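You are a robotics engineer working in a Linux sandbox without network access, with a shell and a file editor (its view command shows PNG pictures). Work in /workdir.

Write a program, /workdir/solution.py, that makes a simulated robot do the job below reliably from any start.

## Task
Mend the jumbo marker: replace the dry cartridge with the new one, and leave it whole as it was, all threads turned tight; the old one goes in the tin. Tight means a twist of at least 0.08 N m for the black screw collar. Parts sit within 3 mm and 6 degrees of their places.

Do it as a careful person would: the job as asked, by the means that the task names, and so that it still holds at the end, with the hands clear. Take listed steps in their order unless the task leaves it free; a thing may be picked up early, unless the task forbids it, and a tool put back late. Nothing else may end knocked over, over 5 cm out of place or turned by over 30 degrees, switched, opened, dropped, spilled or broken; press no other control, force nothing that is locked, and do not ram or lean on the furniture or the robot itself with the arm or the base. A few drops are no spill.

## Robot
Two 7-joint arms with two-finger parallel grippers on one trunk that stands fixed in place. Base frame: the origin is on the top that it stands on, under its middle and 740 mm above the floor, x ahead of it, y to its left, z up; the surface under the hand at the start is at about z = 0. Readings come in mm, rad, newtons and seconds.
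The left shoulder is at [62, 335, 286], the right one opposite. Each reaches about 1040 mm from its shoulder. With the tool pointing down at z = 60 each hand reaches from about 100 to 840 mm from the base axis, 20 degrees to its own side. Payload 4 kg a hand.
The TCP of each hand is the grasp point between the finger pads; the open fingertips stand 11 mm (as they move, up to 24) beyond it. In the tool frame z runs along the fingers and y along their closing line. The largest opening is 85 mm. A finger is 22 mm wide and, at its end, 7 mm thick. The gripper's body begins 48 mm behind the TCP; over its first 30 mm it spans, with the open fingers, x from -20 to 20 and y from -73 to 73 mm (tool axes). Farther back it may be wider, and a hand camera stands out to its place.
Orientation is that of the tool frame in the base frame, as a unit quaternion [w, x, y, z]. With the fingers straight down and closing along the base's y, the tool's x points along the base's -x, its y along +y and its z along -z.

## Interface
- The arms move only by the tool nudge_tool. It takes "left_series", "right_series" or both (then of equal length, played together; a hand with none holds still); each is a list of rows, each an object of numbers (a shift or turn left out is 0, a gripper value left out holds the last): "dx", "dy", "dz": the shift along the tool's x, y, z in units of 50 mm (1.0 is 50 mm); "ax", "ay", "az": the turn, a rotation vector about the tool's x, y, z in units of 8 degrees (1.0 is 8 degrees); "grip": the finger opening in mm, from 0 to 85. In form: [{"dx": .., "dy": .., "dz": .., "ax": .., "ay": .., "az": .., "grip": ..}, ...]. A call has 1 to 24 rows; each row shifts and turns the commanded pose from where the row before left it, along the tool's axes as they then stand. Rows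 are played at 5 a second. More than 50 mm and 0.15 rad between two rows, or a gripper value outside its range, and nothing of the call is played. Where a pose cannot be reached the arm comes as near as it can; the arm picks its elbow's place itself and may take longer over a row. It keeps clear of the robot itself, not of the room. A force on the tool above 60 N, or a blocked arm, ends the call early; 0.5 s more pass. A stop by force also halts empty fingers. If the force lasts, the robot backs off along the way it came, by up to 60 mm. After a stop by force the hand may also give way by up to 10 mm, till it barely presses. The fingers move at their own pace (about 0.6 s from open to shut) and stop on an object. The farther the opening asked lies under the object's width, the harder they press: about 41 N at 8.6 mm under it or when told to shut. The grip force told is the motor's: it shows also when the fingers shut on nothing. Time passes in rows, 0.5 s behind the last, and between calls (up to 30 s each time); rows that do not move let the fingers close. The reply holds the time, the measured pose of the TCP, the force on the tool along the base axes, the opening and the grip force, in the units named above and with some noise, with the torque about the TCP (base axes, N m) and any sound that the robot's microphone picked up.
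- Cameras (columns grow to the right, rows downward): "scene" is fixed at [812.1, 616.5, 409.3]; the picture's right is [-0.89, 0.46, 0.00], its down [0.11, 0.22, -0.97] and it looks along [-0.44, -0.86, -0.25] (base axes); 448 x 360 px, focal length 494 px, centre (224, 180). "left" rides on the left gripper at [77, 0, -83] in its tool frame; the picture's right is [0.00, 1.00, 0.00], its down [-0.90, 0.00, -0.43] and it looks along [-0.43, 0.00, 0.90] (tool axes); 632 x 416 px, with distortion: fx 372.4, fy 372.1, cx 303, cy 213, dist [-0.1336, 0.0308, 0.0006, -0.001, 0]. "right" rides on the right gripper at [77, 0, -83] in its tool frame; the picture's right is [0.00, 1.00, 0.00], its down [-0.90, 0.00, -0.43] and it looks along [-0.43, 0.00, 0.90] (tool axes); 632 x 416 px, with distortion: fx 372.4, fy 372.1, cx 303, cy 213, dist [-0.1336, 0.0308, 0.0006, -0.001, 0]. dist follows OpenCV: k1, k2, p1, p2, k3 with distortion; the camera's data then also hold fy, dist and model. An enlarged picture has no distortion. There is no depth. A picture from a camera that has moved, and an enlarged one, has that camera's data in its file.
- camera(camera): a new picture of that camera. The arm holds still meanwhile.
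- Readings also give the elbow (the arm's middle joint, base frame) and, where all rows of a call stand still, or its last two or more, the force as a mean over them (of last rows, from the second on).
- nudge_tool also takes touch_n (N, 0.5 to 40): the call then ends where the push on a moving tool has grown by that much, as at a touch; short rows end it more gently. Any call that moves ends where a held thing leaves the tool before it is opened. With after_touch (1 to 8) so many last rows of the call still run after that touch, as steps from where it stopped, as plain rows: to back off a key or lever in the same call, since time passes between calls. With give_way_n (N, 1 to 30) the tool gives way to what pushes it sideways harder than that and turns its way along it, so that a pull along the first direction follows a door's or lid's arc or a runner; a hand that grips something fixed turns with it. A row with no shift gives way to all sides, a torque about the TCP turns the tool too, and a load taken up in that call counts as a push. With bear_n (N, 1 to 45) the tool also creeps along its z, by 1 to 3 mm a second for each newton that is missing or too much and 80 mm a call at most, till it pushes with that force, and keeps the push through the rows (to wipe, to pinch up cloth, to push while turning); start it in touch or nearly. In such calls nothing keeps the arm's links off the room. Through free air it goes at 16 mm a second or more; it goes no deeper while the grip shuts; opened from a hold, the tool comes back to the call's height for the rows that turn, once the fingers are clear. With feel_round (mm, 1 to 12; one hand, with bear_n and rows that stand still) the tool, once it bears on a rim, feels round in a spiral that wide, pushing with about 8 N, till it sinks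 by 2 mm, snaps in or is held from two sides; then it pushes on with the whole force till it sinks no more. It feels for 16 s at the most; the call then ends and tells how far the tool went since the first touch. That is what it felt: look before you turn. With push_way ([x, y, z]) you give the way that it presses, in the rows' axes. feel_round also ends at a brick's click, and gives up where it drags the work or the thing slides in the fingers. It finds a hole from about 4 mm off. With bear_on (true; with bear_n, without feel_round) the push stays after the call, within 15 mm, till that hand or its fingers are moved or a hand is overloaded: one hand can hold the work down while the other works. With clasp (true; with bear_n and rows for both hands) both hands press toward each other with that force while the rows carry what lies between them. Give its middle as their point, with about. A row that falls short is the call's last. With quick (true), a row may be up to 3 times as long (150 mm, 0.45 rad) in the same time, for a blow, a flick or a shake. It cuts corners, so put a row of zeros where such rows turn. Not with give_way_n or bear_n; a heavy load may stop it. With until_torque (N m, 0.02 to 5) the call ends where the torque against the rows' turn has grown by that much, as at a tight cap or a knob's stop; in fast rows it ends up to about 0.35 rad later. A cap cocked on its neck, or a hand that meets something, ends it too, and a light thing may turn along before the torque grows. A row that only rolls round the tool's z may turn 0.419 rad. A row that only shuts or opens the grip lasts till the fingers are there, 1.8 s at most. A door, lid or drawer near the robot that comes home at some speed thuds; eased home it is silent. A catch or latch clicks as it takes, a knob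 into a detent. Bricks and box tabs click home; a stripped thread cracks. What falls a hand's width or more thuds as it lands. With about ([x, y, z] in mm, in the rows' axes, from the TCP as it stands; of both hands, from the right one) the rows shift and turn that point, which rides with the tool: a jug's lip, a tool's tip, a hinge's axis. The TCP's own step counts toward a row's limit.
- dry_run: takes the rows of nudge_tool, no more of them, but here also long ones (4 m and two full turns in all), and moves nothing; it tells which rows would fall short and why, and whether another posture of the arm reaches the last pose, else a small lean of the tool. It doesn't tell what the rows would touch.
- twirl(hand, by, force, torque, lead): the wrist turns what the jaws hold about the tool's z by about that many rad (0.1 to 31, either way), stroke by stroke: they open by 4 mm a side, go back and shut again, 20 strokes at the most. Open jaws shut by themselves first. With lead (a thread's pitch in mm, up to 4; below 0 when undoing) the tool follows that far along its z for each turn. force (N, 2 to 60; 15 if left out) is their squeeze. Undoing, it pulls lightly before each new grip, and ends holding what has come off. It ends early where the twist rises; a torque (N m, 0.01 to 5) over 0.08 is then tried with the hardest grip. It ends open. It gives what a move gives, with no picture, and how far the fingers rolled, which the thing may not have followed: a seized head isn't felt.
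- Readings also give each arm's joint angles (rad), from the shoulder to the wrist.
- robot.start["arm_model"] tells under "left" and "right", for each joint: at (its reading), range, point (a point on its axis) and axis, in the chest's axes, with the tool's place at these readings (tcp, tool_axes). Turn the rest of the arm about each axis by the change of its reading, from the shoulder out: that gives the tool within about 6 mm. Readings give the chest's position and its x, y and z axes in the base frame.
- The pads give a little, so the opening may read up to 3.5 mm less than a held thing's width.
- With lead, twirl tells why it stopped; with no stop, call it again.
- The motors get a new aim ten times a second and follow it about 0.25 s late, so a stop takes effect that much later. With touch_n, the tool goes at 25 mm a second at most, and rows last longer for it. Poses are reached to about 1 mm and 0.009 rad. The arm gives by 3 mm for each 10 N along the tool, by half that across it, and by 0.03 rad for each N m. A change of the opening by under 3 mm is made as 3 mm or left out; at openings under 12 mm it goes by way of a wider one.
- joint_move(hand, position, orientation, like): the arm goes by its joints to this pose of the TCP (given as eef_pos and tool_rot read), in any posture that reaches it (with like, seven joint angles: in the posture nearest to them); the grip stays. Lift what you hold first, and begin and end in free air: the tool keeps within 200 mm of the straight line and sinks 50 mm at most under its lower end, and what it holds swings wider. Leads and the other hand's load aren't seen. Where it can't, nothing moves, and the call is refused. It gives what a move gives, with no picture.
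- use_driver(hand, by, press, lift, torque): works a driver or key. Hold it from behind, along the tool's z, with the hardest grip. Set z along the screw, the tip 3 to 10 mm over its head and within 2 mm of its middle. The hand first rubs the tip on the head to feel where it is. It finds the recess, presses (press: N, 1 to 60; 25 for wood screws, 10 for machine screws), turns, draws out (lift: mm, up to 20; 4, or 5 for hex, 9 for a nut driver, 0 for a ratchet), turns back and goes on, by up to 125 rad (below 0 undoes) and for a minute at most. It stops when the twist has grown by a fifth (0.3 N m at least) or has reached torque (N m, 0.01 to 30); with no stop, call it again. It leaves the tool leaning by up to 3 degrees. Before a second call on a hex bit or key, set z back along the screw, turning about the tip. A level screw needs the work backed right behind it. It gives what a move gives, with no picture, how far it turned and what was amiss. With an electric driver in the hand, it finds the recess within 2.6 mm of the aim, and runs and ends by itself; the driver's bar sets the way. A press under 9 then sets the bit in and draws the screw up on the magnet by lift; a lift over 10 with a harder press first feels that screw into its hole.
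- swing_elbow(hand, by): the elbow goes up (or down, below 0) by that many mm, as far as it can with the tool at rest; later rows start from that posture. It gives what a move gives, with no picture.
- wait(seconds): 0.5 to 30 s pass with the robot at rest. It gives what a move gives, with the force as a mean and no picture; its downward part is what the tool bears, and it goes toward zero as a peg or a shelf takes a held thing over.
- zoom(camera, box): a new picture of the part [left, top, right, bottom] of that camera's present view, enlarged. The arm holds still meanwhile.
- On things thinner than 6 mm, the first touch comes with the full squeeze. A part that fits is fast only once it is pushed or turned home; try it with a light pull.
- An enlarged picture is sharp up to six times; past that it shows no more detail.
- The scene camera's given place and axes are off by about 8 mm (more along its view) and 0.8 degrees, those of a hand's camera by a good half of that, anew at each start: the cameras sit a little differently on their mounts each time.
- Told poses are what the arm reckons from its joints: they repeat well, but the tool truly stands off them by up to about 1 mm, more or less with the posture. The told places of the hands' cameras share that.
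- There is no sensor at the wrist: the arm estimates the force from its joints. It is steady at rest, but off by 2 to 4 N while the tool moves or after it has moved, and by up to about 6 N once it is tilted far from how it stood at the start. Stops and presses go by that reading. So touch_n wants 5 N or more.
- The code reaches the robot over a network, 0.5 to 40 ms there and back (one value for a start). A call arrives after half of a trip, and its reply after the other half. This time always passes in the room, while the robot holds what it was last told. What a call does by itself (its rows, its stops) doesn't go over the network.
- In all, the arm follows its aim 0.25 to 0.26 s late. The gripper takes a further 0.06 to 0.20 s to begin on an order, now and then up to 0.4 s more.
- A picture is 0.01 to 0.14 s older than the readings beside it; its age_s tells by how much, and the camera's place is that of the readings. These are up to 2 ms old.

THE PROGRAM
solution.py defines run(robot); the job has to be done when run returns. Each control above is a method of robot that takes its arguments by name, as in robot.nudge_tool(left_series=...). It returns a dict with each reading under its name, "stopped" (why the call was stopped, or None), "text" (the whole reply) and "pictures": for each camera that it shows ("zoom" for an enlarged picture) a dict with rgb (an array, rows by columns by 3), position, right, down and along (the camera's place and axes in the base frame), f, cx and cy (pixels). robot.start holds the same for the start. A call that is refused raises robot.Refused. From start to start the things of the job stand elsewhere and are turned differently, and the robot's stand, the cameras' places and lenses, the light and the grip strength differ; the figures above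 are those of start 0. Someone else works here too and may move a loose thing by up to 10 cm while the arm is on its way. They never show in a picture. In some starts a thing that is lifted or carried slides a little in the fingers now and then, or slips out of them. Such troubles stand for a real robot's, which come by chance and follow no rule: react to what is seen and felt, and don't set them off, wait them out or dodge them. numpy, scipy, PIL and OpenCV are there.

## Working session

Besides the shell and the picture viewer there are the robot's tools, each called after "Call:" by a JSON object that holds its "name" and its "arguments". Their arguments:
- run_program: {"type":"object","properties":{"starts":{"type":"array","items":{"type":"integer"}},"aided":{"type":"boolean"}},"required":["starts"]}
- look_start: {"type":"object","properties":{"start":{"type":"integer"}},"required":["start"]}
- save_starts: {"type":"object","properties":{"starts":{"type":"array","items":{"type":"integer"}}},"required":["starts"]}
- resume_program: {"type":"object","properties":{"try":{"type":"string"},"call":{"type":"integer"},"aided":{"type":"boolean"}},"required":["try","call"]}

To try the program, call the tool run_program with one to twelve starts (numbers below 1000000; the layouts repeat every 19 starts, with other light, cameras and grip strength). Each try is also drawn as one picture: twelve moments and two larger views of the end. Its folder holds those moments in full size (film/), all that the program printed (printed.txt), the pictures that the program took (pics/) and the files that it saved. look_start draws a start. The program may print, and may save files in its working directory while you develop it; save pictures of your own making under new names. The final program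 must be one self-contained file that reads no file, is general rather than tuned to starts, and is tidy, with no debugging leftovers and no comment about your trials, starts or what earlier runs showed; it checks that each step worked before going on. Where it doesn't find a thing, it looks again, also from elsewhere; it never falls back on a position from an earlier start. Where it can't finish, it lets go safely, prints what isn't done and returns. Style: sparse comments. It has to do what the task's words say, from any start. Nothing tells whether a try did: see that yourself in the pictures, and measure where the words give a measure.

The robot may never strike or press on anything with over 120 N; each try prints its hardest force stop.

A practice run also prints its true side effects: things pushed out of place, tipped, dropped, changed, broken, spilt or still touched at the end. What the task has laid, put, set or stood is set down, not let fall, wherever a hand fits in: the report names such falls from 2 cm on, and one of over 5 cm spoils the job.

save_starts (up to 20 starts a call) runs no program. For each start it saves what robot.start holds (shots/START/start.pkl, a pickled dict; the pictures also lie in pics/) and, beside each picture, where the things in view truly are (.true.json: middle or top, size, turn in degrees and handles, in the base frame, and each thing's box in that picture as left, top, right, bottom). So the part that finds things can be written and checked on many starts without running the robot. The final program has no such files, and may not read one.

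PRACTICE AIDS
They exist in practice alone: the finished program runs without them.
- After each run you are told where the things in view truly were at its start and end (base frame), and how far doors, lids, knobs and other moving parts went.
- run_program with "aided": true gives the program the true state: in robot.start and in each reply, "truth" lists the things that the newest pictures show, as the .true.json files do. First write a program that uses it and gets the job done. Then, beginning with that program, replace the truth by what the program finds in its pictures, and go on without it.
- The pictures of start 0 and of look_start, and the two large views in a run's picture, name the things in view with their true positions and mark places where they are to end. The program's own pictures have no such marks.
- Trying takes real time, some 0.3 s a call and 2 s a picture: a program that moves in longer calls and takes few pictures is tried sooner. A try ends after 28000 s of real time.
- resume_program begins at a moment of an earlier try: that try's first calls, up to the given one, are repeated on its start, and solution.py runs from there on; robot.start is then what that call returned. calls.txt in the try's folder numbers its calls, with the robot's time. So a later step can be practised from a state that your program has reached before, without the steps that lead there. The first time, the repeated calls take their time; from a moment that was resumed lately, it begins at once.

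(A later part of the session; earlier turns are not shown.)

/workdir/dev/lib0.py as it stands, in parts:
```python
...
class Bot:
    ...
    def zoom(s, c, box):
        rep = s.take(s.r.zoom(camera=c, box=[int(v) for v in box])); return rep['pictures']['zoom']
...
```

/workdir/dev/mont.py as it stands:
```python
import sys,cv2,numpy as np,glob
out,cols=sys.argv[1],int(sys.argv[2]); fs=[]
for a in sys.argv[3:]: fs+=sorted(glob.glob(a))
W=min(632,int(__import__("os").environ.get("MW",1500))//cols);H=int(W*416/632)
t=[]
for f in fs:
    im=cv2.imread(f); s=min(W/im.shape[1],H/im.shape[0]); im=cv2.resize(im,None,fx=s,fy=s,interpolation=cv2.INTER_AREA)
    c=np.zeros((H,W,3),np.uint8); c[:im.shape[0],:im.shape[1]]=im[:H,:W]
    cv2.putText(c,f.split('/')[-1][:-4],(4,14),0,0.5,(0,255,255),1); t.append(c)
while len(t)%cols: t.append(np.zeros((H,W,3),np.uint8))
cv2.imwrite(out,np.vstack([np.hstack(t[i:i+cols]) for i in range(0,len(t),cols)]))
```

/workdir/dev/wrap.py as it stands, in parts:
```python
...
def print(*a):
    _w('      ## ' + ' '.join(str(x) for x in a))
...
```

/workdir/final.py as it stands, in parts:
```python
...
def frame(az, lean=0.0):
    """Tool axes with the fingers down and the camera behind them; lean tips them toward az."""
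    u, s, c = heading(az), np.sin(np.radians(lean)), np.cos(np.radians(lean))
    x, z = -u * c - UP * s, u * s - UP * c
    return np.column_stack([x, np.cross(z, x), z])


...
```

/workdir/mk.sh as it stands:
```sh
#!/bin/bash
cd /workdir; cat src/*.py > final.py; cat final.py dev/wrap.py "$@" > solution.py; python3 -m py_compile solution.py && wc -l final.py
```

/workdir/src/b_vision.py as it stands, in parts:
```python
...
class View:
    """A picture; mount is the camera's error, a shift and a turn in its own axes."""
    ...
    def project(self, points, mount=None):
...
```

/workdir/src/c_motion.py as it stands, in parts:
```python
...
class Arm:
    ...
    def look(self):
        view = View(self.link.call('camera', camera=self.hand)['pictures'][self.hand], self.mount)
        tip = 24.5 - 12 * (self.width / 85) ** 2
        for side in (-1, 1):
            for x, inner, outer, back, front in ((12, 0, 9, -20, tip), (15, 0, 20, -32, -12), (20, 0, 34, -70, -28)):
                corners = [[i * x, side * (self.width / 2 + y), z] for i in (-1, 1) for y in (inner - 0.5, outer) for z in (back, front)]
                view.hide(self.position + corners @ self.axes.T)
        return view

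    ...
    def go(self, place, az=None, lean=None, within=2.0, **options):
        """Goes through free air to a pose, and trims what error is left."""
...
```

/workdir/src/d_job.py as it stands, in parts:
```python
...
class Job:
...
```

```bash
cd /workdir; f() { sed -n "/^$2 /,/^$3 /p" runs/021_start$1/log.txt | grep -v " cam [lr]$" | sed -E 's/ Tz\S+//; s/ oz\S+ oT\S+//; s/>> stopped.*got/STOP/' | cut -c1-170; echo; }; f 27 163 181; f 33 72 84; f 33 205 217; f 17 161 168; f 17 246 262; grep -c . runs/021_*/log.txt
```

```text
163 nud l t234 [424.5,170.0,117.3] az15.1 ln0.1 F[-1.2,1.5,-0.2] w35.3 g0 
164 nud l t234 [423.6,169.2,117.2] az14.9 ln0.1 F[-0.9,1.8,-0.4] w35.3 g0 
165 nud l t235 [423.7,169.2,117.3] az15.1 ln0.1 F[-0.9,1.7,-0.4] w35.3 g0 
166 nud l t236 [423.7,169.2,117.3] az15.1 ln0.1 F[-0.9,1.8,-0.4] w19.6 g42 
167 nud l t238 [423.5,169.7,141.8] az15.1 ln0.1 F[-2.5,-0.5,-1.1] w19.6 g42    {NEW(424,170,94,90,0)}
168 nud l t239 [423.6,169.9,234.9] az15.1 ln0.1 F[-0.8,1.2,-2.4] w19.6 g42    {NEW(424,170,177,94,0)}
169 nud l t240 [430.4,-1.1,234.5] az14.9 ln0.1 F[-1.0,-0.2,-0.5] w19.6 g42    {NEW(431,-1,176,94,0)}
170 nud l t242 [430.2,-0.6,224.6] az15.1 ln-0.1 F[-2.0,1.5,-1.7] w19.6 g41    {NEW(431,-1,167,94,1) BAR(430,0,64,90,0)}
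171 nud l t243 [430.3,-0.7,224.6] az15.1 ln-0.1 F[-2.3,1.6,-2.0] w19.6 g42 
172 nud l t244 [430.3,-0.7,224.6] az15.1 ln-0.1 F[-2.3,1.7,-2.0] w19.6 g42 
173 nud l t244 [430.3,-0.7,224.6] az15.1 ln-0.1 F[-2.3,1.8,-2.1] w19.6 g42 
174 nud l t245 [430.2,-0.2,225.4] az15.1 ln-0.1 F[-2.0,1.6,-3.7] w19.6 g42    {NEW(431,0,167,94,1)}
177 nud l t250 [431.1,-1.7,149.1] az15.1 ln0.3 F[-4.3,3.7,15.6] w19.6 g42 touch=25   {NEW(431,-1,91,94,1) BAR(430,-1,63,90,0)}
178 nud l t252 [430.3,-1.4,149.1] az15.1 ln0.3 F[-0.3,-1.0,1.1] w35.6 g0    {NEW(430,0,91,94,1) BAR(430,0,63,90,0)}
179 nud l t254 [430.8,-1.2,184.5] az15.1 ln0.3 F[-2.3,2.1,-1.2] w35.6 g0 
180 nud l t255 [430.2,-1.9,184.5] az15.1 ln-0.0 F[-1.7,1.8,-0.3] w0.0 g34 
181 nud l t260 [430.4,-2.4,154.4] az15.1 ln-0.0 F[-1.7,0.9,2.7] w0.0 g34 touch=25 STOP   {NEW(430,-1,74,94,1) BAR(430,0,63,90,1)}

72 nud l t135 [430.6,0.1,206.1] az-165.1 ln-0.3 F[0.0,1.2,-1.9] w32.0 g43    {COL(431,0,201,120,1)}
73 nud l t138 [556.5,140.0,204.6] az89.6 ln0.0 F[-0.1,-0.4,-0.8] w32.0 g44    {COL(557,140,199,14,0)}
74 nud l t140 [556.5,139.7,50.0] az89.7 ln0.0 F[1.1,0.5,0.5] w32.0 g44    {COL(556,139,48,15,0)}
75 nud l t141 [556.5,139.8,50.2] az89.7 ln0.1 F[1.2,0.6,0.3] w32.0 g44    {COL(556,140,48,15,0)}
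76 nud l t141 [555.3,139.8,50.2] az89.7 ln0.1 F[0.9,0.8,-0.8] w32.0 g44    {COL(555,140,48,15,0)}
78 nud l t143 [555.3,140.0,32.7] az89.7 ln0.1 F[-0.8,1.3,0.3] w32.0 g43 touch=5   {COL(555,140,30,15,0)}
79 nud l t144 [555.1,139.8,31.9] az89.7 ln0.1 F[-0.1,1.0,-0.4] w50.1 g0 
80 nud l t145 [555.2,139.8,106.7] az89.7 ln0.0 F[-0.5,-0.9,-1.6] w50.1 g0 
82 nud l t146 [555.0,140.3,205.8] az89.7 ln0.0 F[-0.5,-0.4,-0.2] w50.1 g0 
83 nud l t149 [430.1,0.8,204.9] az14.6 ln0.2 F[0.5,0.4,-0.2] w30.0 g0 

205 nud l t280 [555.3,139.3,35.4] az89.8 ln0.5 F[0.9,1.7,0.2] w49.7 g0 
206 nud l t281 [555.3,139.3,35.4] az89.8 ln0.5 F[0.8,1.6,0.2] w32.0 g44 
207 nud l t283 [554.8,139.5,61.1] az89.9 ln0.4 F[0.5,0.6,-0.5] w32.0 g44    {COL(555,140,55,15,0)}
208 nud l t284 [554.6,139.6,205.9] az89.9 ln0.4 F[0.7,1.1,-1.3] w32.0 g44    {COL(554,140,200,15,0)}
209 nud l t288 [429.6,0.2,205.0] az-165.1 ln-0.3 F[0.1,1.5,-0.1] w32.0 g44    {COL(429,0,202,120,1)}
210 nud l t288 [429.7,0.8,187.9] az-165.2 ln-0.3 F[0.3,-0.1,0.3] w32.0 g44    {COL(429,1,186,120,1)}
211 nud l t289 [430.5,0.3,188.1] az-165.2 ln-0.3 F[-0.6,0.0,1.0] w32.0 g44    {COL(430,0,186,120,1)}
214 nud l t292 [429.8,0.1,188.2] az-75.3 ln-0.1 F[0.4,0.8,0.3] w32.0 g44    {COL(430,0,186,-150,1)}
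215 nud l t293 [430.0,0.2,188.2] az-75.3 ln-0.1 F[0.4,0.7,0.4] w32.0 g44 
216 nud l t298 [430.4,0.4,130.4] az-74.9 ln0.0 F[0.6,0.4,-1.6] w32.0 g44 touch=5 STOP   {NEW(431,0,74,90,1) NIB(431,0,138,89,1) COL(431,0,128,-150,0) BAR(431,0,63,90,0)}
217 nud l t298 [430.4,0.4,130.4] az-74.9 ln0.0 F[1.0,-0.6,-0.4] w32.0 g44    {NEW(431,0,74,90,0) NIB(431,0,138,89,0)}

161 nud l t228 [489.8,173.8,117.2] az14.9 ln0.1 F[0.7,-0.8,-1.6] w35.7 g0 
162 nud l t229 [489.9,173.8,117.4] az14.9 ln0.1 F[0.7,-0.9,-1.3] w19.6 g37 
163 nud l t231 [490.2,173.5,142.4] az14.9 ln0.1 F[0.6,-0.3,-2.3] w19.6 g37    {NEW(491,174,94,45,0)}
164 nud l t232 [489.9,173.0,235.7] az14.9 ln0.1 F[1.4,-0.1,-1.5] w19.6 g37    {NEW(491,174,185,48,0)}
165 nud l t234 [374.3,48.6,235.0] az14.9 ln0.1 F[0.8,0.1,-1.4] w19.6 g37    {NEW(375,49,184,48,0)}
166 nud l t235 [374.7,48.6,224.7] az14.9 ln0.1 F[0.8,0.2,-0.7] w19.6 g37    {NEW(376,49,174,48,0)}
167 cam l   {NEW(376,49,175,48,0)}

246 nud l t394 [375.2,48.6,205.5] az38.6 ln0.0 F[-0.1,0.2,-0.6] w51.1 g0 
247 nud l t399 [374.1,48.8,205.4] az-165.1 ln-0.3 F[0.0,0.8,-1.5] w51.1 g0 
250 nud l t403 [480.9,55.6,205.5] az44.8 ln-0.0 F[-0.6,0.4,0.3] w51.1 g0 
251 nud l t404 [480.2,55.3,159.6] az44.9 ln0.0 F[0.2,-0.4,-0.7] w51.1 g0 
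253 nud l t406 [480.8,55.6,36.5] az44.9 ln0.0 F[0.4,0.9,-1.2] w51.1 g0 
254 nud l t406 [480.5,55.3,37.6] az44.9 ln0.1 F[0.5,0.7,-0.8] w51.1 g0 
255 nud l t407 [480.5,55.3,37.5] az44.9 ln-0.0 F[0.5,0.7,-0.8] w51.1 g0 
256 nud l t408 [480.5,55.3,37.5] az44.9 ln-0.0 F[0.5,0.6,-0.8] w51.1 g0 
257 nud l t409 [480.6,55.3,36.4] az44.9 ln-0.0 F[0.4,0.9,-0.6] w51.1 g0 
258 nud l t410 [480.7,55.4,37.2] az44.9 ln0.1 F[0.7,0.2,-1.5] w30.8 g37 
259 nud l t412 [480.5,55.7,61.7] az44.9 ln-0.0 F[-0.4,0.8,-1.7] w30.8 g37    {CAP(480,56,52,75,0)}
260 nud l t413 [480.2,55.4,206.0] az44.9 ln-0.0 F[0.8,0.9,-1.0] w30.1 g37    {CAP(480,56,196,88,0)}
261 nud l t415 [373.9,48.7,205.6] az14.8 ln0.3 F[1.8,0.1,-1.5] w30.1 g37    {CAP(374,49,195,57,0)}
262 nud l t415 [373.8,48.2,187.6] az14.9 ln0.2 F[0.0,0.1,-1.1] w30.1 g37    {CAP(374,48,178,58,0)}

runs/021_start12/log.txt:297
runs/021_start17/log.txt:300
runs/021_start2/log.txt:308
runs/021_start22/log.txt:127
runs/021_start27/log.txt:303
runs/021_start30/log.txt:292
runs/021_start33/log.txt:284
runs/021_start5/log.txt:302
```

```bash
cd /workdir; ls runs/021_start27/pics/*.png | sed 's#.*/##; s#.png##' | tr '\n' ' '; cat > dev/crop.py <<'E'
import sys,cv2,numpy as np,glob
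run=sys.argv[1]; t=[]
for n in sys.argv[2:]:
    f=glob.glob(f'{run}/pics/{int(n):03d}_*.png')[0]; im=cv2.imread(f)[:,175:435].copy()
    cv2.putText(im,f.split('/')[-1][:-4],(4,14),0,0.5,(0,255,255),1); t.append(im)
while len(t)%6: t.append(t[0]*0)
cv2.imwrite('v/m.png',np.vstack([np.hstack(t[i:i+6]) for i in range(0,len(t),6)]))
E
```

```text
000_left 000_right 000_scene 002_left 005_right 007_right 009_left 012_left 014_left 016_left 019_left 021_right 029_left 030_right 040_left 041_right 049_left 054_left 058_left 059_right 093_left 094_right 100_left 105_left 109_left 110_right 118_left 119_right 128_left 132_left 136_left 137_right 143_left 144_right 150_left 151_right 156_right 161_right 164_right 166_right 169_right 173_right 175_right 181_left 182_right 185_left 201_left 202_right 213_left 214_right 217_left 233_left 234_right 238_left 239_right 243_left 256_left 257_right 292_left 293_right 297_left 305_left 306_right 308_left 309_right 314_left 315_right 322_left 323_right 328_left 329_right 
```

```bash
cd /workdir; python3 dev/crop.py runs/021_start27 40 41 93 94 118 119 128 132 136 137 143 144 201 202 233 234 256 257
```

```text
(no output)
```

View /workdir/v/m.png

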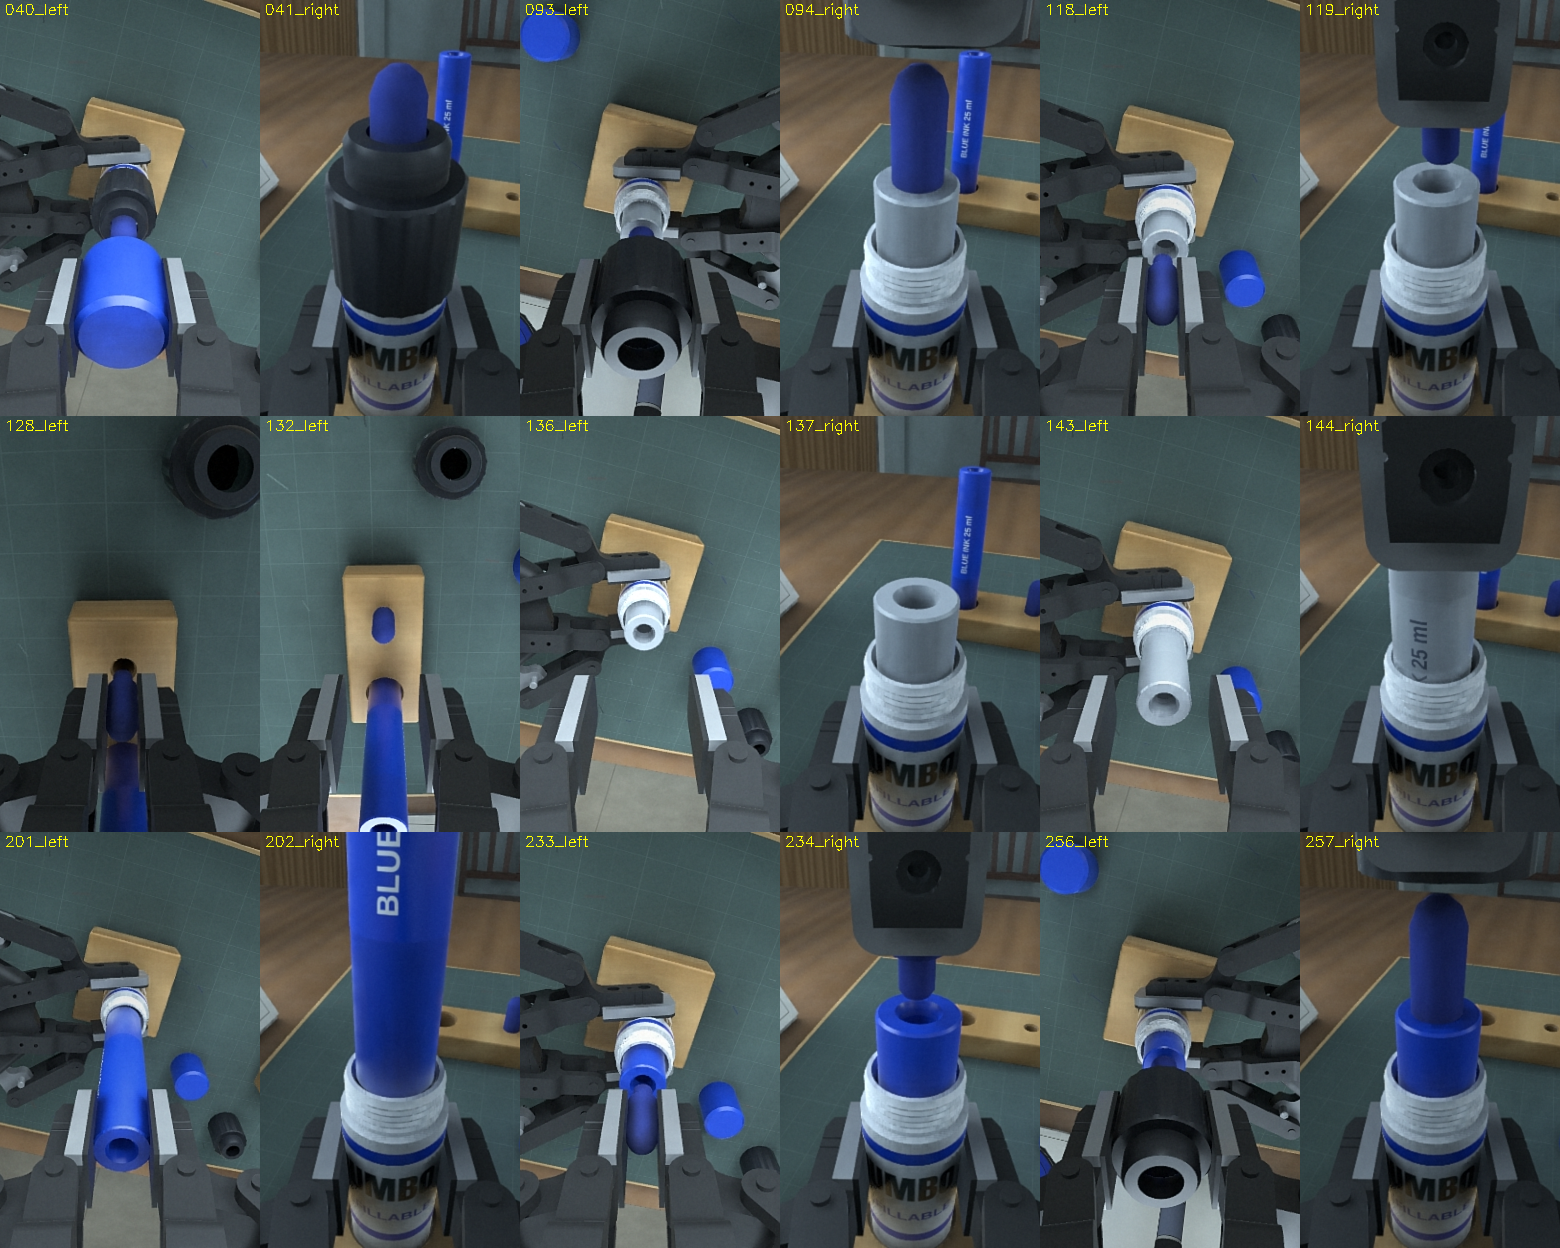

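```bash
cd /workdir; for d in runs/021_*; do echo $d; grep -E "F\[[-0-9.]+,[-0-9.]+,-?[1-9][0-9]\.|pop|snap" $d/log.txt | sed -E 's/ az\S+ ln\S+//; s/ Tz\S+//; s/ oT\S+//; s/stopped.*got/STOP/; s/(NIB|COL)\([^)]*\) ?//g' | cut -c1-150; done; python3 dev/mont.py v/m.png 4 runs/021_start27/pics/1{51,56,61,64,66,69,73,75}_right.png
```

```text
runs/021_start12
26 nud l t45 [429.9,-49.8,205.1] F[0.1,-0.4,-0.8] w29.6 g36 oz81.3  >> heard: pop   {CAP(430,-49,195,90,0) BAR(431,-50,63,90,0)}
114 nud l t187 [429.1,-48.6,163.8] F[1.7,-3.8,-15.9] w19.5 g36 oz88.5    {DRY(429,-48,100,90,0) BAR(430,-49,70,90,0)}
169 nud l t243 [431.5,-51.0,151.6] F[-2.8,-0.8,19.0] w19.5 g36 oz81.4 touch=25   {NEW(431,-51,104,90,0)}
173 nud l t251 [430.6,-50.4,153.4] F[-4.7,1.4,23.8] w0.0 g29 oz81.4 touch=25   {NEW(431,-51,74,90,1)}
174 nud l t253 [430.6,-50.4,153.4] F[-4.8,1.4,23.5] w0.0 g29 oz81.4    {NEW(431,-51,74,90,0)}
269 nud l t440 [430.6,-50.9,161.1] F[-4.3,0.5,17.5] w29.6 g35 oz81.1 touch=20   {NEW(431,-51,74,88,0) CAP(431,-50,151,90,0)}
270 nud l t441 [430.6,-51.1,161.1] F[-5.1,-0.2,19.6] w29.6 g36 oz81.1    {CAP(431,-51,151,90,0) BAR(431,-50,63,88,0)}
276 nud l t450 [430.4,-50.5,191.7] F[-0.2,-1.4,3.1] w0.0 g29 oz81.1 touch=30 >> heard: snap | STOP   {CAP(430,-51,150,89,0)}
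runs/021_start17
30 nud l t46 [374.1,49.1,205.7] F[1.6,-0.2,-1.6] w30.8 g38 oz81.8  >> heard: pop   {CAP(374,49,196,45,0) BAR(374,50,63,45,0)}
169 nud l t240 [374.5,48.3,148.9] F[-2.8,1.6,18.1] w19.6 g38 oz81.3 touch=25   {NEW(375,49,99,48,0) BAR(375,50,63,45,0)}
272 nud l t424 [374.8,48.8,160.6] F[0.0,0.2,-2.2] w30.1 g37 oz81.3 touch=20 >> heard: snap | STOP   {CAP(374,49,150,58,0) BAR(374,49,63,38,0)}
runs/021_start2
34 nud l t48 [479.1,-0.4,205.6] F[0.2,0.3,-0.1] w29.6 g31 oz81.3  >> heard: pop   {CAP(479,-1,195,90,0) BAR(479,-1,63,90,0)}
183 nud l t246 [479.7,-0.6,149.5] F[-2.3,1.5,17.2] w19.6 g31 oz82.1 touch=25   {NEW(480,-1,102,90,0) BAR(480,-1,63,90,0)}
280 nud l t427 [480.5,-1.6,161.3] F[-1.8,2.4,18.9] w29.6 g31 oz82.1 touch=20   {CAP(480,-2,151,90,0)}
281 nud l t429 [480.5,-1.6,161.3] F[-1.7,2.5,18.6] w29.6 g31 oz82.1 
287 nud l t438 [479.5,-0.7,192.3] F[1.5,0.7,2.6] w0.0 g25 oz82.2 touch=30 >> heard: snap | STOP   {NEW(480,-2,74,84,1) CAP(480,-2,150,90,0) BAR(480,-1
runs/021_start22
27 nud l t42 [429.8,1.2,205.4] F[0.0,-0.7,-0.3] w29.5 g35 oz81.3  >> heard: pop   {CAP(431,1,195,90,0)}
runs/021_start27
33 nud l t49 [430.3,-0.3,204.8] F[-1.7,-0.1,0.0] w29.5 g42 oz81.4  >> heard: pop   {CAP(430,0,196,90,0)}
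119 nud l t190 [429.7,-0.8,172.5] F[-3.0,0.1,-17.9] w19.6 g42 oz89.5    {DRY(429,0,109,90,1) BAR(430,0,71,90,1)}
177 nud l t250 [431.1,-1.7,149.1] F[-4.3,3.7,15.6] w19.6 g42 oz81.4 touch=25   {NEW(431,-1,91,94,1) BAR(430,-1,63,90,0)}
274 nud l t433 [431.3,-0.9,160.3] F[-2.0,3.6,18.6] w29.5 g42 oz81.2 touch=20 >> heard: snap   {NEW(430,-1,74,92,0) CAP(430,-1,150,90,0) BAR(430,-1,63,
275 nud l t434 [431.4,-1.0,160.3] F[-1.9,3.5,18.6] w29.5 g42 oz81.2 
runs/021_start30
30 nud l t47 [429.3,50.3,205.1] F[-0.4,0.5,-0.4] w29.5 g39 oz81.3  >> heard: pop   {CAP(429,50,195,90,0) BAR(430,49,63,90,0)}
168 nud l t243 [429.8,49.7,145.6] F[-3.6,2.1,10.0] w19.5 g39 oz81.6 touch=25   {NEW(430,49,98,90,0)}
264 nud l t436 [430.0,49.5,160.9] F[-0.4,-1.0,-2.1] w29.5 g39 oz81.6 touch=20 >> heard: snap | STOP   {NEW(429,49,74,84,0) CAP(429,49,151,90,0) BAR(42
runs/021_start33
31 nud l t44 [430.7,0.4,205.4] F[-0.3,-0.1,-1.7] w29.6 g44 oz81.3  >> heard: pop   {CAP(430,0,196,90,0)}
167 nud l t234 [431.2,0.1,147.5] F[-0.9,3.0,13.8] w19.6 g44 oz81.9 touch=25   {NEW(430,0,100,90,0)}
263 nud l t418 [431.0,-0.7,192.7] F[0.4,0.8,2.4] w0.0 g35 oz81.9 touch=30 >> heard: snap | STOP   {NEW(431,0,74,87,1) CAP(431,-1,150,90,1) BAR(431,0,6
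runs/021_start5
29 nud l t47 [430.0,51.0,205.5] F[-1.1,0.9,-2.1] w29.6 g37 oz81.5  >> heard: pop   {CAP(431,51,196,90,0)}
114 nud l t186 [429.7,50.6,173.2] F[1.9,1.7,-11.8] w19.6 g37 oz86.0    {DRY(430,50,110,90,0) BAR(431,50,68,90,0)}
173 nud l t244 [430.8,49.5,148.8] F[-2.2,1.0,13.8] w19.6 g37 oz81.5 touch=25   {NEW(431,50,101,90,0) }
274 nud l t428 [429.8,49.8,160.8] F[-2.0,-0.2,-1.4] w29.6 g36 oz81.6 touch=20 >> heard: snap | STOP   {CAP(431,50,150,90,0)}
```

View /workdir/v/m.png

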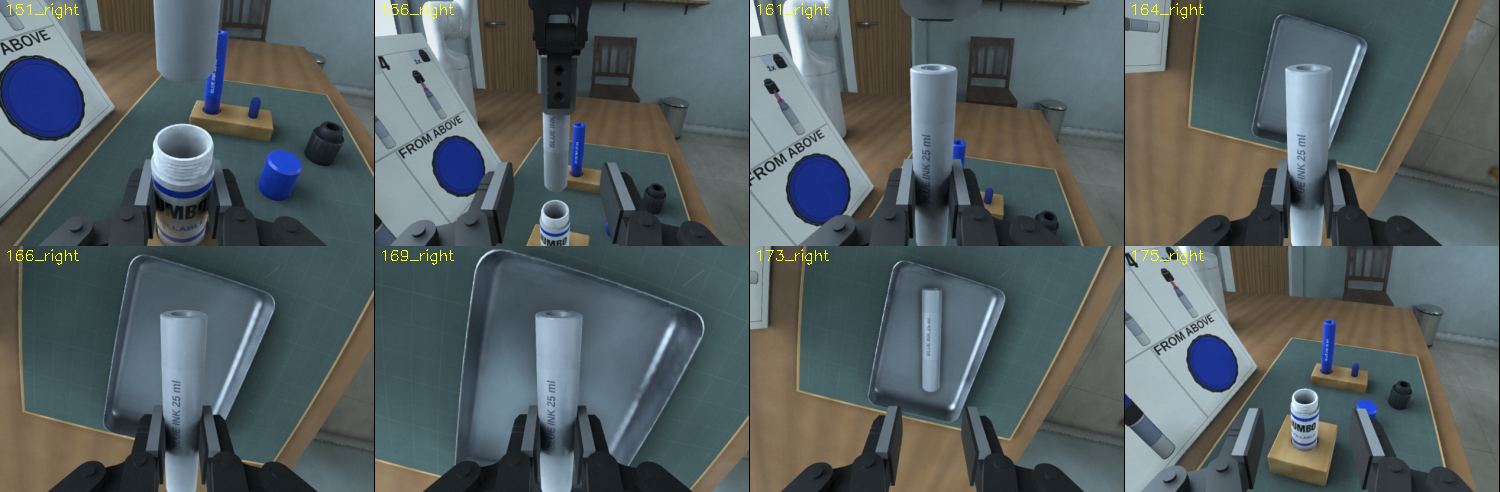

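```bash
cd /workdir; cat > dev/p4.py <<'E'
def _run(robot):
    j = Job(robot); L, R = j.left, j.right
    L.go(np.array([430., 100, 205]), 90, 0)
    def dry(p, az, lean, n=8):
        rows = []; aim = L.aim
        for k in range(n):
            t = (k+1)/n; axes = frame(L.az+(az-L.az)*t, L.lean+(lean-L.lean)*t)
            tw = np.degrees(Rotation.from_matrix(aim.T @ axes).as_rotvec())
            rows.append(dict(zip(('dx','dy','dz','ax','ay','az'), np.r_[(np.array(p)-L.goal)/n @ aim/50, tw/8].tolist()))); aim = axes
        r = robot.r.dry_run(left_series=rows)
        print(p, az, lean, [k for k in r], r['text'][:330].replace('\n', ' | '))
    for az in (-40, 0, 45, 90, 135, 180, 225, 270, 310):
        dry([480, 100, 35], az, -45)
    dry([480, -220, 37], 90, 0); dry([510, -260, 37], 90, 0); dry([460, -260, 120], 90, 0); dry([480, 100, 35], 335, 0)
    a = robot.r.camera(camera='left')['pictures']['left']; b = robot.r.zoom(camera='left', box=[100, 50, 310, 190])['pictures']['zoom']
    for p in (a, b): print({k: (v.shape if k == 'rgb' else v) for k, v in p.items()})
    print(View(a).project(np.array([[400., 150, 9]])), View(b).project(np.array([[400., 150, 9]])))
E
./mk.sh dev/p4.py; grep -E "^1[0-2][0-9] " runs/021_start2/log.txt | grep -v "cam [lr]$" | sed -n 12,30p | cut -c1-150
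```

```text
610 final.py
115 nud l t178 [526.0,170.4,205.6] az-180.5 ln-0.1 F[1.5,-0.1,0.6] Tz-0.09 w27.8 g0 oz81.4 oT-0.02 
116 nud l t183 [479.1,0.8,204.7] az14.7 ln0.2 F[1.0,0.6,-0.8] Tz-0.05 w34.8 g0 oz81.4 oT-0.03 
119 nud l t184 [478.2,0.4,137.5] az14.9 ln0.1 F[-0.1,-0.6,1.6] Tz0.04 w34.8 g0 oz81.4 oT-0.04 
120 nud l t185 [479.1,-0.3,138.8] az14.9 ln0.2 F[0.5,0.4,-0.5] Tz-0.05 w34.8 g0 oz81.4 oT-0.02 
121 nud l t186 [479.8,0.7,137.4] az14.9 ln0.1 F[-0.6,-0.3,0.7] Tz0.0 w34.8 g0 oz81.4 oT-0.02 
122 nud l t187 [478.7,-0.5,138.4] az14.9 ln0.2 F[0.4,-0.2,0.4] Tz-0.07 w34.8 g0 oz81.4 oT-0.03 
123 nud l t187 [478.8,-0.4,138.4] az14.9 ln0.2 F[0.4,0.0,0.2] Tz-0.07 w34.8 g0 oz81.4 oT-0.03 
124 nud l t188 [478.9,-0.4,137.3] az14.9 ln0.2 F[0.5,0.1,0.5] Tz-0.09 w19.6 g31 oz81.4 oT0.06 
125 nud l t191 [479.1,0.3,172.9] az14.9 ln0.1 F[0.9,-0.5,-7.1] Tz-0.24 w19.6 g31 oz84.3 oT-0.11    {DRY(479,0,110,90,0) BAR(479,0,66,90,0)}
126 nud l t192 [479.4,0.0,172.9] az14.9 ln0.1 F[0.7,-0.3,0.1] Tz-0.03 w34.8 g0 oz81.4 oT0.11    {DRY(479,0,107,90,0) BAR(479,0,63,90,0)}
129 nud l t193 [478.2,0.4,141.7] az14.9 ln0.1 F[1.5,-0.5,1.1] Tz0.09 w34.8 g0 oz81.4 oT0.1 
```

Call:
{"name": "run_program", "arguments": {"starts": [1], "aided": true}}

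```text
start 1: the program ran to its end; ended at 3 s after 16 calls; force stops 0; side effects: none; picture: runs/022_start1/film.png
truly, at the start (base frame, mm): cartridge middle [424.0, 170.0, 69.0], turned 90.0 degrees; black screw collar middle [430.0, 0.0, 122.0], turned 90.0 degrees; jumbo marker cap middle [430.0, 0.0, 150.0], turned 90.0 degrees; tin top [460.0, -210.0, 13.0], turned 90.0 degrees; jumbo marker barrel middle [430.0, 0.0, 63.0], turned 90.0 degrees; jumbo marker leaflet middle [184.0, 8.0, 133.0], turned 92.0 degrees; tin middle [460.0, -210.0, 23.0], turned 90.0 degrees; refill work board middle [460.0, 0.0, 22.0], turned 90.0 degrees
truly, at the end (base frame, mm): cartridge middle [424.0, 170.0, 69.0], turned 90.0 degrees; black screw collar middle [430.0, 0.0, 122.0], turned 90.0 degrees; jumbo marker cap middle [430.0, 0.0, 150.0], turned 90.0 degrees; tin top [460.0, -210.0, 13.0], turned 90.0 degrees; jumbo marker barrel middle [430.0, 0.0, 63.0], turned 90.0 degrees; refill work board middle [460.0, 0.0, 22.0], turned 90.0 degrees; jumbo marker leaflet middle [184.0, 8.0, 133.0], turned 92.0 degrees; tin middle [460.0, -210.0, 23.0], turned 90.0 degrees
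```

```bash
cd /workdir && cat runs/022_start1/log.txt | head -150; cat dev/p4.py; cat mk.sh; cat dev/wrap.py
```

```text
start   {NEW(424,170,69,90,0) COL(430,0,122,90,0) CAP(430,0,150,90,0) BAR(430,0,63,90,0) LEAF(184,8,133,92,0) TIN(460,-210,23,90,0) BOARD(460,0,22,90,0)}
1 nud l t3 [430.0,100.1,204.3] az-269.8 ln0.0 F[-0.6,-1.5,0.5] Tz0.09 w85.2 g0 oz374.3 oT-0.02 
      ## [480, 100, 35] -40 -45 ['stopped', 'text', 'every row is in reach', 'truth', 'pictures'] every row is in reach
      ## [480, 100, 35] 0 -45 ['stopped', 'text', 'every row is in reach', 'truth', 'pictures'] every row is in reach
      ## [480, 100, 35] 45 -45 ['stopped', 'text', 'every row is in reach', 'truth', 'pictures'] every row is in reach
      ## [480, 100, 35] 90 -45 ['stopped', 'text', 'every row is in reach', 'truth', 'pictures'] every row is in reach
      ## [480, 100, 35] 135 -45 ['stopped', 'text', 'every row is in reach', 'truth', 'pictures'] every row is in reach
      ## [480, 100, 35] 180 -45 ['stopped', 'text', 'every row is in reach', 'truth', 'pictures'] every row is in reach
      ## [480, 100, 35] 225 -45 ['stopped', 'text', 'every row is in reach', 'truth', 'pictures'] every row is in reach
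      ## [480, 100, 35] 270 -45 ['stopped', 'text', 'every row is in reach', 'truth', 'pictures'] every row is in reach
      ## [480, 100, 35] 310 -45 ['stopped', 'text', 'every row is in reach', 'truth', 'pictures'] every row is in reach
      ## [480, -220, 37] 90 0 ['stopped', 'text', 'every row is in reach', 'truth', 'pictures'] every row is in reach
      ## [510, -260, 37] 90 0 ['stopped', 'text', 'left hand would fall short', 'truth', 'pictures'] left hand would fall short: row 8 (row 8: joint 4 at its end (1 is at the shoulder); short by 10.0 mm and 0.0 rad; no clear posture reaches the last pose from here; it does with the tool turned by [-0.192, -0.192, 0.0] rad about the base axes)
      ## [460, -260, 120] 90 0 ['stopped', 'text', 'every row is in reach', 'truth', 'pictures'] every row is in reach
      ## [480, 100, 35] 335 0 ['stopped', 'text', 'every row is in reach', 'truth', 'pictures'] every row is in reach
      ## {'position': array([430.7,  24. , 288.3]), 'right': array([-1.  ,  0.  ,  0.01]), 'down': array([0.  , 0.9 , 0.43]), 'along': array([-0.01,  0.43, -0.9 ]), 'f': 372.4, 'cx': 303.0, 'cy': 213.0, 'fy': 372.1, 'dist': array([-0.13,  0.03,  0.  , -0.  ,  0.  ]), 'model': 'radial', 'age_s': 0.028, 'rgb': (416, 632, 3)}
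      ## {'position': array([430.7,  24. , 288.3]), 'right': array([-1.  ,  0.  ,  0.01]), 'down': array([0.  , 0.9 , 0.43]), 'along': array([-0.  ,  0.43, -0.9 ]), 'f': 1020.8, 'cx': 603.0, 'cy': 478.1, 'age_s': 0.048, 'rgb': (415, 632, 3)}
      ## [[338.36 205.73]] [[700.32 458.21]]
def _run(robot):
    j = Job(robot); L, R = j.left, j.right
    L.go(np.array([430., 100, 205]), 90, 0)
    def dry(p, az, lean, n=8):
        rows = []; aim = L.aim
        for k in range(n):
            t = (k+1)/n; axes = frame(L.az+(az-L.az)*t, L.lean+(lean-L.lean)*t)
            tw = np.degrees(Rotation.from_matrix(aim.T @ axes).as_rotvec())
            rows.append(dict(zip(('dx','dy','dz','ax','ay','az'), np.r_[(np.array(p)-L.goal)/n @ aim/50, tw/8].tolist()))); aim = axes
        r = robot.r.dry_run(left_series=rows)
        print(p, az, lean, [k for k in r], r['text'][:330].replace('\n', ' | '))
    for az in (-40, 0, 45, 90, 135, 180, 225, 270, 310):
        dry([480, 100, 35], az, -45)
    dry([480, -220, 37], 90, 0); dry([510, -260, 37], 90, 0); dry([460, -260, 120], 90, 0); dry([480, 100, 35], 335, 0)
    a = robot.r.camera(camera='left')['pictures']['left']; b = robot.r.zoom(camera='left', box=[100, 50, 310, 190])['pictures']['zoom']
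    for p in (a, b): print({k: (v.shape if k == 'rgb' else v) for k, v in p.items()})
    print(View(a).project(np.array([[400., 150, 9]])), View(b).project(np.array([[400., 150, 9]])))
#!/bin/bash
cd /workdir; cat src/*.py > final.py; cat final.py dev/wrap.py "$@" > solution.py; python3 -m py_compile solution.py && wc -l final.py


# ================================================================ dev wrapper
import traceback, builtins
np.set_printoptions(precision=2, suppress=True, linewidth=200)
_log = open('log.txt', 'w')
def _w(s):
    _log.write(s + '\n'); _log.flush()
def print(*a):
    _w('      ## ' + ' '.join(str(x) for x in a))
SHORT = {'cartridge': 'NEW', 'dry cartridge': 'DRY', 'felt nib': 'NIB', 'black screw collar': 'COL', 'jumbo marker cap': 'CAP', 'jumbo marker barrel': 'BAR', 'tin': 'TIN', 'refill work board': 'BOARD', 'jumbo marker leaflet': 'LEAF'}
class Logged:
    def __init__(s, robot):
        s.r = robot; s.Refused = robot.Refused; s.n = 0; s.T = {}; s.start = s.eat(dict(robot.start), 'start')
    def eat(s, rep, line):
        ch = []
        for t in rep.pop('truth', None) or []:
            if 'centre' in t:
                k = SHORT.get(t['name'], t['name']); v = (*[round(x) for x in t['centre']], round(t['yaw']), round(t['tilt']))
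                if s.T.get(k) != v: ch.append(f'{k}{v}'.replace(' ', ''))
                s.T[k] = v
        _w(line + ('   {' + ' '.join(ch) + '}' if ch else ''))
        return rep
    def __getattr__(s, name):
        def f(**kw):
            s.n += 1
            try: rep = dict(getattr(s.r, name)(**kw))
            except s.Refused as e:
                _w(f'{s.n} {name} REFUSED {e}'); raise
            h = kw.get('hand') or kw.get('camera') or ('left' if 'left_series' in kw else 'right')
            line = f"{s.n} {name[:3]} {h[0]}"
            if name not in ('camera', 'zoom', 'dry_run'):
                q = rep[h + '_tool_rot']; R = Rotation.from_quat([*q[1:], q[0]]).as_matrix(); az = azimuth(R[:, 1]) - 90
                lean = np.degrees(np.arctan2(R[:, 2] @ heading(az), -R[2, 2]))
                opts = ' '.join(f'{k[:5]}={v}' for k, v in kw.items() if k in ('touch_n', 'until_torque', 'bear_n', 'feel_round'))
                o = 'right' if h == 'left' else 'left'
                line += f" t{rep['clock']:.0f} {rep[h+'_eef_pos']} az{az:.1f} ln{lean:.1f} F{rep[h+'_force']} Tz{rep[h+'_ft_torque'][2]} w{rep[h+'_width']} g{rep[h+'_grasp_force']:.0f} oz{rep[o+'_eef_pos'][2]} oT{rep[o+'_ft_torque'][2]} {opts}".replace(', ', ',')
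                extra = [l for l in rep['text'].split('\n') if l and not l.startswith(('left_', 'right_', 'clock', 'chest', 'left joints allow', 'right joints allow', 'truth', 'Truth'))]
                if extra: line += ' >> ' + ' | '.join(extra)[:260]
            return s.eat(rep, line)
        return f
def dev_tin(job):
    t = job.link.robot.T['TIN']; return np.array([t[0], t[1], 0.]), t[3]
_run = run
def run(robot):
    try: _run(Logged(robot))
    except Exception:
        _w(traceback.format_exc()); builtins.print(traceback.format_exc()[-600:])
```

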